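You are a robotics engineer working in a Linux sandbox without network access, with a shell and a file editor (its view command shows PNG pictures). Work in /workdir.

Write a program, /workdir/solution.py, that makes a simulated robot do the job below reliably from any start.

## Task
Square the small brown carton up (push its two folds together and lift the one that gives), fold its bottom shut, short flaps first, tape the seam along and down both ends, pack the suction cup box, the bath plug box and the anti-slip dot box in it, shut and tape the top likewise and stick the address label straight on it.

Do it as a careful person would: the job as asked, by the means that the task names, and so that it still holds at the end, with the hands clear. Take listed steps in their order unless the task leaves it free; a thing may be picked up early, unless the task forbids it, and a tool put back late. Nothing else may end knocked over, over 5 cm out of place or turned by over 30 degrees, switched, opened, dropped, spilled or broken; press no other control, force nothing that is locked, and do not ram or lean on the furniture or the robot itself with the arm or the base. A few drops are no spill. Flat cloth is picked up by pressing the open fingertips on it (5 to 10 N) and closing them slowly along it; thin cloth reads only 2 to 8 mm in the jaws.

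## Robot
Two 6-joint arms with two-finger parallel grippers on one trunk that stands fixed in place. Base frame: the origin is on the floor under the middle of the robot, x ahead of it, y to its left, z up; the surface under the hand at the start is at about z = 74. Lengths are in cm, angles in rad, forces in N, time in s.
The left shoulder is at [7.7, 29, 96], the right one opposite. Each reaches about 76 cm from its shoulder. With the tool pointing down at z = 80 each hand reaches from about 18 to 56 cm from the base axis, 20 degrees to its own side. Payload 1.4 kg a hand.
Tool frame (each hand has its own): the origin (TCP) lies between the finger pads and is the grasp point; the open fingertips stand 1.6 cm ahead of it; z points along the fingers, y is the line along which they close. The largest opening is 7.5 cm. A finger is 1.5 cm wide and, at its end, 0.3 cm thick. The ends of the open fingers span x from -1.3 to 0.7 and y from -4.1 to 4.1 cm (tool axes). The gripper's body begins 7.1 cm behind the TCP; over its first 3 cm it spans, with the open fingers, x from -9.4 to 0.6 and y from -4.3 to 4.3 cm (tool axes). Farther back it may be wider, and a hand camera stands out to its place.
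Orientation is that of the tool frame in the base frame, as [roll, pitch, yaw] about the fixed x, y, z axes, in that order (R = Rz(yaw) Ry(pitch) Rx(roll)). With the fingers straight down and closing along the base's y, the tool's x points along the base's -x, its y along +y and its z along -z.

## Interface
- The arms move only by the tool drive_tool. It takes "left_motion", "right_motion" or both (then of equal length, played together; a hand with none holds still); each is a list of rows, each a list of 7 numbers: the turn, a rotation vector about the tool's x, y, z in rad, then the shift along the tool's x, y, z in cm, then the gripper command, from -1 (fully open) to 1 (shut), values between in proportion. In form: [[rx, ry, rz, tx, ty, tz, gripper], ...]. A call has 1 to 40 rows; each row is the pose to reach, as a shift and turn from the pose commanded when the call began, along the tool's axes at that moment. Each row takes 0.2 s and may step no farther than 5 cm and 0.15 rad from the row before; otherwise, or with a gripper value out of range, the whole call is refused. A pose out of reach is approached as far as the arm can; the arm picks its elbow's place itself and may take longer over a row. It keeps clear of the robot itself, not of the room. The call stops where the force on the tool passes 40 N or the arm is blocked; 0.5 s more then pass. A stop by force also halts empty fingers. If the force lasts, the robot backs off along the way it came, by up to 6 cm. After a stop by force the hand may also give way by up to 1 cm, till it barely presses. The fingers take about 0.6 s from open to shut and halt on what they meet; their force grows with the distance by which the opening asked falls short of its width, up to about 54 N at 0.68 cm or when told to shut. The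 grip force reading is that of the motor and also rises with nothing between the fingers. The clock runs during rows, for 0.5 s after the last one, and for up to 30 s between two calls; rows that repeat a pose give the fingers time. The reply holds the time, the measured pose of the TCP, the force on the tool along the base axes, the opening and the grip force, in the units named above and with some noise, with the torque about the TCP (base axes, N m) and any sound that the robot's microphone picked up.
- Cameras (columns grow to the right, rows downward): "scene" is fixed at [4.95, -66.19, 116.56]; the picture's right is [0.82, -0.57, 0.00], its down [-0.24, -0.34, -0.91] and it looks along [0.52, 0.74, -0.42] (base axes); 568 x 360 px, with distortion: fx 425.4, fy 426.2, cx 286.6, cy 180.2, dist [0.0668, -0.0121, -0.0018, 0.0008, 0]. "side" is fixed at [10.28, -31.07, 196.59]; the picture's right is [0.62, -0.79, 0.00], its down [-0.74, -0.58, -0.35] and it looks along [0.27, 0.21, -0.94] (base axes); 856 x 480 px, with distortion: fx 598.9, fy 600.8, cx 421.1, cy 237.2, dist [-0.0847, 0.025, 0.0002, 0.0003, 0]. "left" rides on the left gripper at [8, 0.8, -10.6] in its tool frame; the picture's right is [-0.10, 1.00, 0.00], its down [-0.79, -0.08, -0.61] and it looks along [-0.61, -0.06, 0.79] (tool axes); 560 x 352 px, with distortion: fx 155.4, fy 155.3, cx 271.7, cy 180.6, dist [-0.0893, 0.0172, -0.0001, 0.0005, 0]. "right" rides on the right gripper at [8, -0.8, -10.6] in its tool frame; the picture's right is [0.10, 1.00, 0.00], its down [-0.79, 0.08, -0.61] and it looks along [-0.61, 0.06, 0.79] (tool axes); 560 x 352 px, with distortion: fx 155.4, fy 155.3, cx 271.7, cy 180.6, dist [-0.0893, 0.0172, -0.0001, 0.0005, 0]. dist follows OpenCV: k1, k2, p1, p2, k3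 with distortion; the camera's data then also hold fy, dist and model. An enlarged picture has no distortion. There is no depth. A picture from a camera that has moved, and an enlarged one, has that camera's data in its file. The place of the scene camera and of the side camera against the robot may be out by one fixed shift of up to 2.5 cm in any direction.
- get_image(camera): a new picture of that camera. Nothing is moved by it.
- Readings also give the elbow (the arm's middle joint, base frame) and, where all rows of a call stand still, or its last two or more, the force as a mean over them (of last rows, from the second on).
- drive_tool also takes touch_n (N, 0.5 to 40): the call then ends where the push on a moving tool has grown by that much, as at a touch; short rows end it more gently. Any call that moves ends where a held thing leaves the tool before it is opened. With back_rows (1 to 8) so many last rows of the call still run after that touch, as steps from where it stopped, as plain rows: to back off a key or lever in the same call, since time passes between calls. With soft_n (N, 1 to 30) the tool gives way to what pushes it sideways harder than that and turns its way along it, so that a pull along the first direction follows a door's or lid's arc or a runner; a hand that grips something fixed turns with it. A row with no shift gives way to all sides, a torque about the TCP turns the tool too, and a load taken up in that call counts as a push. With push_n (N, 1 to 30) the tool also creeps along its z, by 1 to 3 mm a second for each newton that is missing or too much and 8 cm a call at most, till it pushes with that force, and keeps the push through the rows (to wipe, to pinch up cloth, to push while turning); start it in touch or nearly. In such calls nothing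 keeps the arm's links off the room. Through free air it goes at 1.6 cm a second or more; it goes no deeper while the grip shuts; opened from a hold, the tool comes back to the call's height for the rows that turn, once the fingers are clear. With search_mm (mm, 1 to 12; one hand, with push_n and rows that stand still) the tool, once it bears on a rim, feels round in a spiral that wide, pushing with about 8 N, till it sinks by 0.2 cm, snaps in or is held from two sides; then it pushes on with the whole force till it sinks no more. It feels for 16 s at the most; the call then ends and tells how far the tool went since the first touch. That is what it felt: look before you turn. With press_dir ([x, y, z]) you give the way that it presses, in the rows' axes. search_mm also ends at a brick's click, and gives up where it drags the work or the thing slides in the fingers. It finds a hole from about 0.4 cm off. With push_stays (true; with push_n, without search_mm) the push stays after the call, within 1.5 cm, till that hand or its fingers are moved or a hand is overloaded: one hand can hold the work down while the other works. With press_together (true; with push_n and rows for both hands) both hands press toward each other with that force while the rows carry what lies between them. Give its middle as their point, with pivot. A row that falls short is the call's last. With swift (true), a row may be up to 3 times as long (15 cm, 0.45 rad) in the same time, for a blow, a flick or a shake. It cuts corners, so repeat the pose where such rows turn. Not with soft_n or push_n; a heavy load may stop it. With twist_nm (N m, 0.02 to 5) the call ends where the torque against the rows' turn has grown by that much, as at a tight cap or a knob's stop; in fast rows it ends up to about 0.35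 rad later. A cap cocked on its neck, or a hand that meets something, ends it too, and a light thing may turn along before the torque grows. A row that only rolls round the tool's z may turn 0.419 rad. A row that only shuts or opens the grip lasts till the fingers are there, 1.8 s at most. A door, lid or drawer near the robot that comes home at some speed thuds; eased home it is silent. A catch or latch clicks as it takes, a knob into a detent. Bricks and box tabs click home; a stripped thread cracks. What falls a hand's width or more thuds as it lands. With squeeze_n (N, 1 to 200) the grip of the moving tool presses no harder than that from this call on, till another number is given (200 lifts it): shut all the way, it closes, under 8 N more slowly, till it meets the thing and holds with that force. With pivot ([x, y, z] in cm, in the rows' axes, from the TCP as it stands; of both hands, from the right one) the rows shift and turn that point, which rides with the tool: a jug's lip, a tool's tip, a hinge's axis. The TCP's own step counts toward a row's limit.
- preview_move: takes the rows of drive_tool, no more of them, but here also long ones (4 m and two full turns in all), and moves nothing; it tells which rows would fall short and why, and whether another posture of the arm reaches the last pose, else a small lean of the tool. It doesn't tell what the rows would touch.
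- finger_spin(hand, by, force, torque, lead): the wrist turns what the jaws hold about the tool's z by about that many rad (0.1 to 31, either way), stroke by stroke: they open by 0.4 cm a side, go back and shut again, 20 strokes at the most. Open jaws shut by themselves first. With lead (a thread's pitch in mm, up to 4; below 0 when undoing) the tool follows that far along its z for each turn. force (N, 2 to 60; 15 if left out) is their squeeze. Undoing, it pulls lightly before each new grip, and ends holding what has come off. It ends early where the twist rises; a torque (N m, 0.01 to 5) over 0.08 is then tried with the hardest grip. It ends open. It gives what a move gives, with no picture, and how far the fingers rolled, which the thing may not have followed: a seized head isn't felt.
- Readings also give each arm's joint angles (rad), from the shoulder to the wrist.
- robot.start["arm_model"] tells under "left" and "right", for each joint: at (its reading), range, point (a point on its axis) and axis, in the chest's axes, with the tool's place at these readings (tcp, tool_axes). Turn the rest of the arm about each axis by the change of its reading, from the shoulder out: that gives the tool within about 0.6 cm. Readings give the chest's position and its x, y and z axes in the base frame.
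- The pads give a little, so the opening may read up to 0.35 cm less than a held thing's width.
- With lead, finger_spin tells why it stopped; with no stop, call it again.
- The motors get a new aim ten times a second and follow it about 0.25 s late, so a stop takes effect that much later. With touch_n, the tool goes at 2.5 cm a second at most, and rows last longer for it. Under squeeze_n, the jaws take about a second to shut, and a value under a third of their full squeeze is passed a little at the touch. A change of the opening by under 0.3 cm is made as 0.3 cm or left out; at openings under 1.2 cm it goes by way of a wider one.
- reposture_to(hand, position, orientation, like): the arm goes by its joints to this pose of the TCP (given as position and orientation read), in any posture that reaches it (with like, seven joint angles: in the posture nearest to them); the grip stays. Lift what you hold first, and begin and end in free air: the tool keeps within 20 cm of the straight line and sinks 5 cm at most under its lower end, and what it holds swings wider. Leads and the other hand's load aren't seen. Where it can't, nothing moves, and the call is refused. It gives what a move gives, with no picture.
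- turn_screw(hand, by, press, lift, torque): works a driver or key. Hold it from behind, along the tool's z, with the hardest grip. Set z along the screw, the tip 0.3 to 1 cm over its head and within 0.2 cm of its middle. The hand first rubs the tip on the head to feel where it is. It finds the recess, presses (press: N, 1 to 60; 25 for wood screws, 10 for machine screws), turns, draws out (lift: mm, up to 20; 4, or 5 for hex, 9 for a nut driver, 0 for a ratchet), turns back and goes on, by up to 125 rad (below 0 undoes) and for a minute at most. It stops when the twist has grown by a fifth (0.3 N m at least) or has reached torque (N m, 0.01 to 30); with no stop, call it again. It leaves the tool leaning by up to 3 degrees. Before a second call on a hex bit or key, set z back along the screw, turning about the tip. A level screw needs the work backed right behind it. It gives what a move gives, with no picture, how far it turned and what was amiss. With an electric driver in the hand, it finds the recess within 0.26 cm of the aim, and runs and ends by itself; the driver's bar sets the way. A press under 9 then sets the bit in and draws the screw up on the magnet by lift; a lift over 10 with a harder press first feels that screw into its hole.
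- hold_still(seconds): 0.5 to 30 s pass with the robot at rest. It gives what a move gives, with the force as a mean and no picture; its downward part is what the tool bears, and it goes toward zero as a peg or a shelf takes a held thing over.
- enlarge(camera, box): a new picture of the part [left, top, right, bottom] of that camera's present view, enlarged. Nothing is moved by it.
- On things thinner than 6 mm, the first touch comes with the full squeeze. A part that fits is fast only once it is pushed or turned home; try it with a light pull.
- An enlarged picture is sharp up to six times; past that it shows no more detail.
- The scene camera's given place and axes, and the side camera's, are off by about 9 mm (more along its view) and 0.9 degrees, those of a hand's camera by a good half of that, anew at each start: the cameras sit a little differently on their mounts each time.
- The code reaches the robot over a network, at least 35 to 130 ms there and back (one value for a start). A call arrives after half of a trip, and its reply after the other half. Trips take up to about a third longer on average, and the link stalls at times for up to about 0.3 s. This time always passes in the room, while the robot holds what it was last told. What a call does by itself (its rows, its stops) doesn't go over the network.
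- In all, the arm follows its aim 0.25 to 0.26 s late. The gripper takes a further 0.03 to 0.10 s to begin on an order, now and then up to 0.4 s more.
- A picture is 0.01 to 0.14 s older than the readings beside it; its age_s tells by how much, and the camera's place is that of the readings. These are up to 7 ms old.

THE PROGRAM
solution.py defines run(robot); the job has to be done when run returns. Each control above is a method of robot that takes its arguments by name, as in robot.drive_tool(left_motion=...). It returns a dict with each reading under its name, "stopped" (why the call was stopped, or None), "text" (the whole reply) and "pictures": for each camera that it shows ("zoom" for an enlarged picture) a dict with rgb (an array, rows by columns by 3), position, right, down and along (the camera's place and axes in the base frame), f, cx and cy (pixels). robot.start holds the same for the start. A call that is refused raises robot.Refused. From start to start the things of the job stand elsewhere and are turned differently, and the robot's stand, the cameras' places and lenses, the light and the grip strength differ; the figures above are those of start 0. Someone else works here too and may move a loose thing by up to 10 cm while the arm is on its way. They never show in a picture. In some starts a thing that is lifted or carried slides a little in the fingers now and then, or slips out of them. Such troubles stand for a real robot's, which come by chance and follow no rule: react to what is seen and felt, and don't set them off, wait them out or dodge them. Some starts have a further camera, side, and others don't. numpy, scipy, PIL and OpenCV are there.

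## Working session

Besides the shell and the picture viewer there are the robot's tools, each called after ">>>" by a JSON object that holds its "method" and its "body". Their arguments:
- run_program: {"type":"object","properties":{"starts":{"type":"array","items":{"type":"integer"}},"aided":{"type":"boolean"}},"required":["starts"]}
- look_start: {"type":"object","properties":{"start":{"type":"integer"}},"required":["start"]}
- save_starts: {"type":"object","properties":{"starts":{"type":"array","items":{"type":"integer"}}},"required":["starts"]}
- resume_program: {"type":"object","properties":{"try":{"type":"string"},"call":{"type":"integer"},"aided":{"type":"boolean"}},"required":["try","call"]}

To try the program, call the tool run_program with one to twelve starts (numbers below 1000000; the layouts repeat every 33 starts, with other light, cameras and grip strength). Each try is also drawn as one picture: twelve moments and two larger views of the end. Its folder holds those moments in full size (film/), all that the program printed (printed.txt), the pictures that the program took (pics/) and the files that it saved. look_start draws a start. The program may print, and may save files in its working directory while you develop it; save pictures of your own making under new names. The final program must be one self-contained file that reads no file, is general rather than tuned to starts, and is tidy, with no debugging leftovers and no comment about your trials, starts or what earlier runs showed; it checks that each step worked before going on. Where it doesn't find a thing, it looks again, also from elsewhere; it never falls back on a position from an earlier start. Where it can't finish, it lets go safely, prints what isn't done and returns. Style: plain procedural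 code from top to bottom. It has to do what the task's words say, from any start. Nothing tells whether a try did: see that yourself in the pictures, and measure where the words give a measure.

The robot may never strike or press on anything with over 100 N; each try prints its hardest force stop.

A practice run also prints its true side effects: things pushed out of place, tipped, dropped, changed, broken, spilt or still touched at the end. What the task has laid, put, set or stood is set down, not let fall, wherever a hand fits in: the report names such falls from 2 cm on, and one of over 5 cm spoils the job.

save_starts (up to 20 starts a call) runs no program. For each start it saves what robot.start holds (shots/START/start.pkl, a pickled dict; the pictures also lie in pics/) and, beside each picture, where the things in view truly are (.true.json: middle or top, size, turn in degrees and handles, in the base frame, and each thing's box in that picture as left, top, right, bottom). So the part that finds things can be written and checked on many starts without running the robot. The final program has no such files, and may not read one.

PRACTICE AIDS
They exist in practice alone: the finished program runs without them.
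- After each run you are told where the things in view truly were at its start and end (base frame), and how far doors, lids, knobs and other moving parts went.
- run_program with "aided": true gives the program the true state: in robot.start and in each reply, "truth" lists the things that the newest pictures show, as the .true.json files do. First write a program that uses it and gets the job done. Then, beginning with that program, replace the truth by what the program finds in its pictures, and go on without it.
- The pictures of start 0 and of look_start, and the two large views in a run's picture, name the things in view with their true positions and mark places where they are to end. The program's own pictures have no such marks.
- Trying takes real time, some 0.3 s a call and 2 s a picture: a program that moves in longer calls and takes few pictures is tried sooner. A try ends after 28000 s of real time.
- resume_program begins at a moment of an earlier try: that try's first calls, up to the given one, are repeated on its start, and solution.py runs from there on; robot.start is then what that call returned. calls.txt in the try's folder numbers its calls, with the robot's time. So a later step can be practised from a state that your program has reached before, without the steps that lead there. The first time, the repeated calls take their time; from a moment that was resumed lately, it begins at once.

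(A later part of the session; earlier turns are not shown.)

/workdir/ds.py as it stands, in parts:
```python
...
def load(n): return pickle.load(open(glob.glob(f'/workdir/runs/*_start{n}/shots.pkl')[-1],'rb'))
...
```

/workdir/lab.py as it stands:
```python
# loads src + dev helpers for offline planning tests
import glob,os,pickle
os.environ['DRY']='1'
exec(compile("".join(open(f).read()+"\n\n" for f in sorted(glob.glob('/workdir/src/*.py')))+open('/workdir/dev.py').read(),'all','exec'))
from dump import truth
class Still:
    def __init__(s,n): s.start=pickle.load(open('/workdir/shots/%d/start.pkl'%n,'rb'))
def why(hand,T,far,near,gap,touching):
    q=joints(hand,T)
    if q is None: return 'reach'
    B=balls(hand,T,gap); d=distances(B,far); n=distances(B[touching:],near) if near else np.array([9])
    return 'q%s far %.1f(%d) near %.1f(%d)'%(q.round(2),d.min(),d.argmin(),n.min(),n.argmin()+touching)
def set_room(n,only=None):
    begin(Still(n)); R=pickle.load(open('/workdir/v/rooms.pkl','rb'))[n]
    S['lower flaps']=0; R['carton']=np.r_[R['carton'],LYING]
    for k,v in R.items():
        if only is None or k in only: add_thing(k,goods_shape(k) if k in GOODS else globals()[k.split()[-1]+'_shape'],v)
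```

```bash
cd /workdir && export OMP_NUM_THREADS=1 && cat lay.py | cut -c1-200 | head -30; python lay.py 1,2,5,23,11,29; python - <<'EOF'
import pickle,numpy as np
R=pickle.load(open('v/rooms.pkl','rb'))
for n in range(32):
    r=R[n]; print(n,*[k[:3]+str(np.round(r[k][:3]).astype(int).tolist()).replace(' ','') for k in ('carton','gun','feeder','suction cup box','bath plug box','anti-slip dot box')]) if n in (1,2,5,23,11,29,9,20,28) else None
EOF
cat src/60_tape.py
```

```text
exec(open('/workdir/lab.py').read())
def plot(tag='',k=2.2,extra=()):
    im=np.full((int(110*k),int(150*k),3),255,np.uint8)
    px=lambda P:np.round(np.c_[(75-np.atleast_2d(P)[:,1])*k,(105-np.atleast_2d(P)[:,0])*k]).astype(np.int32)
    T=on_table(numbers_of('table')); cv2.fillConvexPoly(im,cv2.convexHull(px(at(T,CORNERS*(*TABLE_SIZE/2,0)))),(225,225,225))
    for x in range(0,101,20): cv2.line(im,*px([(x,75,0),(x,-75,0)]),(200,200,200))
    for y in range(-60,61,20): cv2.line(im,*px([(0,y,0),(105,y,0)]),(200,200,200) if y else (150,150,150))
    col={'card':(90,140,190),'tape':(0,120,255),'blue':(255,160,0),'green':(0,170,0),'yellow':(0,220,240),'steel blue':(160,60,0),'dark':(30,30,30),'white':(170,170,170),'brown':(0,80,160)}
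    for name in S['things']:
        for T,h,kind in coloured(name): cv2.fillConvexPoly(im,cv2.convexHull(px(at(T,CORNERS*h))),col.get(kind,(0,0,0)))
    for h in HANDS:
        cv2.circle(im,px(ARM_BASE[h])[0],4,(0,0,255),-1); cv2.circle(im,px(ARM_BASE[h])[0],int(52*k),(0,0,255),1)
    for P in extra: cv2.polylines(im,[cv2.convexHull(px(P))],True,(200,0,200))
    cv2.putText(im,str(tag),(4,16),0,.6,(0,0,0),2); cv2.rectangle(im,(0,0),im.shape[1::-1],(0,0,0))
    return im
def sheet(ims,cols,name='/workdir/v/m.jpg'):
    while len(ims)%cols: ims.append(0*ims[0])
    cv2.imwrite(name,np.vstack([np.hstack(ims[i:i+cols]) for i in range(0,len(ims),cols)]))
if __name__=='__main__':
    ims=[]
    for n in [int(a) for a in sys.argv[1].split(',')]: set_room(n); ims.append(plot(n))
    sheet(ims,5)
1 car[48,10,40] gun[82,-8,35] fee[50,45,42] suc[37,42,-62] bat[24,46,48] ant[26,30,-86]
2 car[51,11,36] gun[82,-6,35] fee[44,46,60] suc[24,34,117] bat[36,35,142] ant[23,54,54]
5 car[54,18,27] gun[88,7,49] fee[44,49,60] suc[29,26,138] bat[34,37,14] ant[22,60,-77]
9 car[51,-8,-10] gun[64,-39,2] fee[71,28,4] suc[45,19,-6] bat[63,27,174] ant[47,43,-18]
11 car[32,-23,-61] gun[18,-62,-46] fee[64,-14,-47] suc[47,3,-143] bat[57,-7,-61] ant[60,9,169]
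20 car[49,-19,5] gun[70,-54,-6] fee[77,9,-22] suc[56,15,-7] bat[45,24,172] ant[58,26,-179]
23 car[50,9,57] gun[81,-5,33] fee[37,40,43] suc[21,35,-174] bat[32,30,-106] ant[12,48,49]
28 car[48,-22,14] gun[58,-51,2] fee[60,8,33] suc[39,4,-83] bat[50,9,81] ant[47,26,-51]
29 car[25,-19,-67] gun[11,-55,-44] fee[62,-12,-49] suc[42,5,12] bat[51,0,47] ant[53,16,-87]
# ---------------------------------------------------------------- taping
# The gun's foot: origin under the middle of the roll as it lies, x toward the nose, z along the roll's axis.

ROLLER, ROLLER_RADIUS = vec(10.55, -5.86, 2.9), 1.15
TAPE_DOWN = 5.0  # the tape goes so far down the ends
END = LONG / 2 + CARD + ROLLER_RADIUS
RUN = ((-END - 3.5, -TAPE_DOWN, 0), (-END, ROLLER_RADIUS, 0), (-3, ROLLER_RADIUS, 0), (2, ROLLER_RADIUS, -20), (8, ROLLER_RADIUS, -48),
       (END, 0, -48), (END, -TAPE_DOWN, -48), (END + 2, -TAPE_DOWN, -25), (END + 7, -TAPE_DOWN, -18))  # the roller's places and the gun's tilt
CENTRE_OF_WEIGHT, GUN_WEIGHT, HANDLE_WIDE = vec(-1.5, -1, 2.9), 4.5, 2.1
GUN_BALLS = np.array([(10.4, -5.6, z, 1.3) for z in (-1.4, 1.4)] + [(8, -4.3, z, 1.6) for z in (-1.2, 1.2)] + [(5.5, -3, 0, 2.7)]
                     + [(3.4 * cos(a), 3.4 * sin(a), z, 2.1) for a in range(0, 360, 45) for z in (-0.8, 0.8)]
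                     + [(x, -2.8, 0, 1.8) for x in (-8, -11, -14, -17)]) + (0, 0, 2.9, 0)


def gun_shape(numbers):
    G = on_table(numbers, 2.9)
    roll = ring(shifted(G, UP * 0.12), 3.7, 5.35, 4.7, "tape") + ring(shifted(G, UP * 2.5), 0, 3.7, 0.1, "steel blue")
    handle = block(G @ frame(None, (-12.37, -2.7, 0)), (12.85, 1.85, 3), "steel blue")
    return roll + [handle, (*handle[:2], ""), block(G, (10, 10, 5.8)), block(G @ frame(None, (7, -3.8, 0)), (9.5, 6.5, 5.8))]


def gun_grip(way, lean, x=-8.0):
    """Tool pose on the gun's handle; the hand's camera is over the roll (way 1) or away from it (way -1)."""
    return tool((x, -2.8, 2.4), (sin(lean), 0, -cos(lean)), (way, 0, 0))


WORKING_GRIP = gun_grip(1, 10)
GUN_LOAD = outline("gun", inv(WORKING_GRIP))


def shift_gun(robot, places):
    keys = [key for key in product((1, -1), range(-20, 71, 10), (-8.5, -11, -14, -17)) if handle_room(gun_grip(*key)) > 0.3]
    shift(robot, "gun", [("right", gun_grip(way, lean, x), (x + 8.5) / 2 - abs(lean - 15) / 60) for way, lean, x in keys], places)


def handle_room(grip):
    """How far the open fingers of a grip stay from the gun's roll."""
    fingers = FINGER_BALLS.copy()
    fingers[:, 1] = (fingers[:, 1] + 3) * FINGER_SIDES
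    points = at(grip, fingers[:, :3])
    return (np.maximum(np.linalg.norm(points[:, :2], axis=1) - 5.4, points[:, 2] - 5.5) - fingers[:, 3]).min()


def gun_fits(place, far):
    """How far the lying gun stays from other things and within the table's edges."""
    return min(distances(outline("gun", on_table(place)), far).min(), over_table(place) - 6)


def fetch_gun(robot):
    """Take the gun in the grip for taping; if it lies wrong for that, turn it on the table first."""
    look(robot, "gun")
    far, beside_it, lying = room("gun"), room("gun", "table"), numbers_of("gun")
    if grip_room("right", "gun", lying, WORKING_GRIP, far) < 0.4:
        places = []
        for place in map(np.array, product(range(12, 64, 3), range(-66, 0, 3), range(-90, 151, 10))):
            from_carton = np.hypot(*(numbers_of("carton")[:2] - place[:2]))
            if from_carton > 22 and over_table(place) > 7 and grip_room("right", "gun", place, WORKING_GRIP, far) > 0.7 and gun_fits(place, beside_it) > 1.2:
                way = np.linalg.norm(vec(*(place - lying)[:2], wrap(place[2] - lying[2]) / 5))
                places.append((place, min(gun_fits(place, beside_it), 3.0) / 2 + min(from_carton, 32) / 6 - way / 20))
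        shift_gun(robot, places)
    take(robot, "right", "gun", WORKING_GRIP)


def return_gun(robot):
    """Lay the gun back where it was at first."""
    look(robot, "gun")
    far, home = room("gun", "table"), S["gun's place"]
    for _ in range(3):
        off = numbers_of("gun") - home
        if np.hypot(*off[:2]) < 2.5 and abs(wrap(off[2])) < 14:
            return
        offs = [vec(*off) for off in product((0, -1, 1), (0, -1, 1), (0, -8, 8))]
        shift_gun(robot, [(home + off, min(2.0, gun_fits(home + off, far)) - np.linalg.norm(off / vec(1, 1, 8)) / 3) for off in offs])
    raise Failed("the gun is not back in its place")


def seam_frame(C):
    """Origin in the middle of the shut flaps, x along the seam to the left, z up."""
    along = C[:3, 1] * np.sign(C[1, 1])
    return frame(turn(UP, yaw_of(along)), at(C, (0, 0, (HIGH + CARD) / 2)))


def rolling(B, along, height, tilt):
    """The gun with its roller's axis at a place in the seam's frame; tilt 0 has the nose down, more has it forward."""
    x, y = vec(sin(tilt), 0, -cos(tilt)), vec(-cos(tilt), 0, -sin(tilt))
    R = np.column_stack([x, y, cross(x, y)])
    return B @ frame(R, vec(along, 0, height) - R @ ROLLER)


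def straddle(B, hold, height):
    along, lean, sign = hold
    return B @ tool((along, 0, height), (-sin(lean), 0, -cos(lean)), (sign, 0, 0), TIP)


def plan_straddle(B, near):
    """The worth and the hold of the best way for the left hand to keep both flaps shut while the tape is begun."""
    far, options = fixtures("gun"), [(-9.0, None)]
    gun = balls("right", rolling(B, 0, ROLLER_RADIUS, 0) @ WORKING_GRIP, 2.2, GUN_LOAD)
    for hold in product((6, 8), range(0, 51, 10), (1, -1)):
        spare = min(margin("left", straddle(B, hold, 7), far, near, 7.5), margin("left", straddle(B, hold, 0), far, None, 3))
        if spare > 0:
            options.append((min(spare, 1.5, between(gun, balls("left", straddle(B, hold, 0), 3)) / 2) - hold[1] / 100, hold))
    return max(options)


def taping_room(C, theta):
    """The room to spare for both hands while a seam is taped."""
    B, far, near = seam_frame(C), fixtures("gun"), packed(carton_blocks(C, theta, [90] * 4))
    spare = min(margin("right", rolling(B, *key) @ WORKING_GRIP, far, None, 2.2, load=GUN_LOAD) for key in RUN)
    return spare if spare < 0 else min(spare, plan_straddle(B, near)[0], plan_beside(B, near)[0])


def beside(B, hold, height):
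    """The left hand's two fingertips on the far flap, clear of the gun's lane."""
    along, out, sign, splay, lean = hold
    return B @ tool((along, -out, height), (-sin(lean), sin(splay) * cos(lean), -cos(splay) * cos(lean)), (0, sign, 0), TIP)


def plan_beside(B, near):
    """The room to spare and the hold beside the lane that keeps farthest from the gun's run and the room."""
    far, options = fixtures("gun"), []
    right = np.vstack([balls("right", rolling(B, *key) @ WORKING_GRIP, 2.2, GUN_LOAD) for key in RUN[2:-1]])
    for hold in [(along, out, sign, splay, lean) for along in (0, 3, 6) for out in (5, 6) for sign in (1, -1) for splay in (15, 30, 45) for lean in (0, 15, 30, 45)]:
        T = beside(B, hold, 0)
        spare = margin("left", T, far, near, 0.0)
        if spare > 0.3:
            spare = min(spare + 0.5, margin("left", beside(B, hold, 4), far, near, 0.0) + 0.5, between(right, balls("left", T, 0.0)), 2.0)
            options.append((spare - hold[1] / 3 - (hold[3] + hold[4]) / 100, spare, hold))
    return max(options, default=(0, -9, None))[1:]


def hold_flaps(robot):
    """Press both long flaps shut with the left hand; gives its hold."""
    B = seam_frame(carton()[0])
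    hold = plan_straddle(B, packed(carton_blocks(*carton(), [90] * 4)))[1]
    log("! straddle", hold, float(taping_room(*carton())))  #DEV
    if hold is None:
        raise Failed("the seam is out of reach")
    travel(robot, "left", straddle(B, hold, 7), OPEN)
    confirm(robot, "carton")
    B, sprung = seam_frame(carton()[0]), numbers_of("carton").copy()
    move(robot, "left", straddle(B, hold, 4), bearing("left", straddle(B, hold, 2.5), -UP * 8), cm=1)
    drive(robot, {"left": line(S["aim"]["left"], bearing("left", straddle(B, hold, 0), -UP * 15), least=8)}, {"left": gap_command(3)})
    numbers_of("carton")[LONG_FLAPS] = 90
    look(robot, "carton", [carton_but(FLAPS.start + side, 45) for side in (FAR, NEAR)], free=())
    if numbers_of("carton")[LONG_FLAPS].min() < 70:
        move(robot, "left", straddle(B, hold, 1), straddle(B, hold, 8))
        numbers_of("carton")[:] = sprung
        raise Failed("the long flaps do not shut")
    return hold


def run_gun(robot, hold):
    """Run the gun up the right end, along the seam and down the left end, while the left hand holds the carton."""
    r, B = ROLLER_RADIUS, seam_frame(carton()[0])
    S["B"] = B  #DEV
    second_hold = plan_beside(B, packed(carton_blocks(*carton(), [90] * 4)))[1]
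    if second_hold is None:
        raise Failed("the seam is out of reach")

    def roll(*keys, cm=1.0):
        """Take the roller through places along and above the seam, each with a tilt and the forces there; gives where it has got to."""
        move(robot, "right", *[carrying("right", rolling(B, *key[:3]), B[:3, 0] * key[3] + UP * key[4], ROLLER) for key in keys], cm=cm, rad=0.08)
        gun_state(robot, keys[-1])  #DEV
        return at(inv(B) @ S["pose"]["right"] @ inv(grip_of("right")), ROLLER)

    travel(robot, "right", carrying("right", rolling(B, *RUN[0])))
    see_grip(robot, "right")
    checkpoint(robot, "ready%d" % S["lower flaps"])  #DEV
    sag = np.clip(-TAPE_DOWN - roll((-END - 1, -TAPE_DOWN, 0, 0, 0))[2], -1, 1)
    roll((-END, sag - TAPE_DOWN, 0, 7, 0))
    roll((-END, -2.5, 0, 7, 2), (-END, -0.5, 0, 5, 3))
    for pull in range(3, 16, 2):
        if roll((0.3 * r - END, 0.7 * r, 0, 3, pull))[2] > 0.5 * r:
            break
    roll((r - END, r, 0, 4, 0), (3 - END, r, 0, 3, -7), (-3, r, 0, 2, -7))
    snap(robot, "top", at(B, (-8, 0, -3)), 14)  #DEV
    move(robot, "left", straddle(B, hold, 1), straddle(B, hold, 7))
    travel(robot, "left", beside(B, second_hold, 4), SHUT)
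    move(robot, "left", beside(B, second_hold, 0), bearing("left", beside(B, second_hold, 0), -UP * 12), cm=1)
    roll((2, r, -20, 0, -7), (8, r, -48, 0, -7))
    for pull in range(-1, 12, 2):
        if roll((END - 0.5, r, -48, pull, -6))[2] < 0.2:
            break
    move(robot, "left", bearing("left", beside(B, second_hold, 0), -UP * 15 + B[:3, 0] * 3))
    roll((END, -1.5, -48, -2, 0), (END, -2, -48, -6, -1), cm=0.7)
    for pull in range(0, 12, 2):
        if roll((END, -TAPE_DOWN, -48, -6, -pull), cm=0.7)[2] < 0.3 - TAPE_DOWN:
            break
    snap(robot, "down", at(B, (8, 0, 0)), 25)  #DEV
    roll((END + 0.5, -TAPE_DOWN, -48, 0, 0))
    roll(*[(END + 0.8 + (tilt + 48) / 22, -TAPE_DOWN, tilt, 0, 0) for tilt in (-38, -28, -18)], (*RUN[-1], 0, 0))
    move(robot, "left", beside(B, second_hold, 4))
    roll((END + 7, 6, -10, 0, 0), cm=2)


def tape_seam(robot):
    run_gun(robot, hold_flaps(robot))
    set_down(robot, "right", S["held"]["right"]["numbers"])
    look(robot, "carton", [carton_but(LONG_FLAPS, angles) for angles in ((55, 55), (90, 55), (55, 90))])
    lane = at(seam_frame(carton()[0]), [(x, y, 0.2) for x in range(-10, 11) for y in (-0.8, 0.8)])
    if numbers_of("carton")[LONG_FLAPS].min() < 75 or shows(robot, "tape", lane) < 0.5:
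        raise Failed("the tape does not hold the seam")
```

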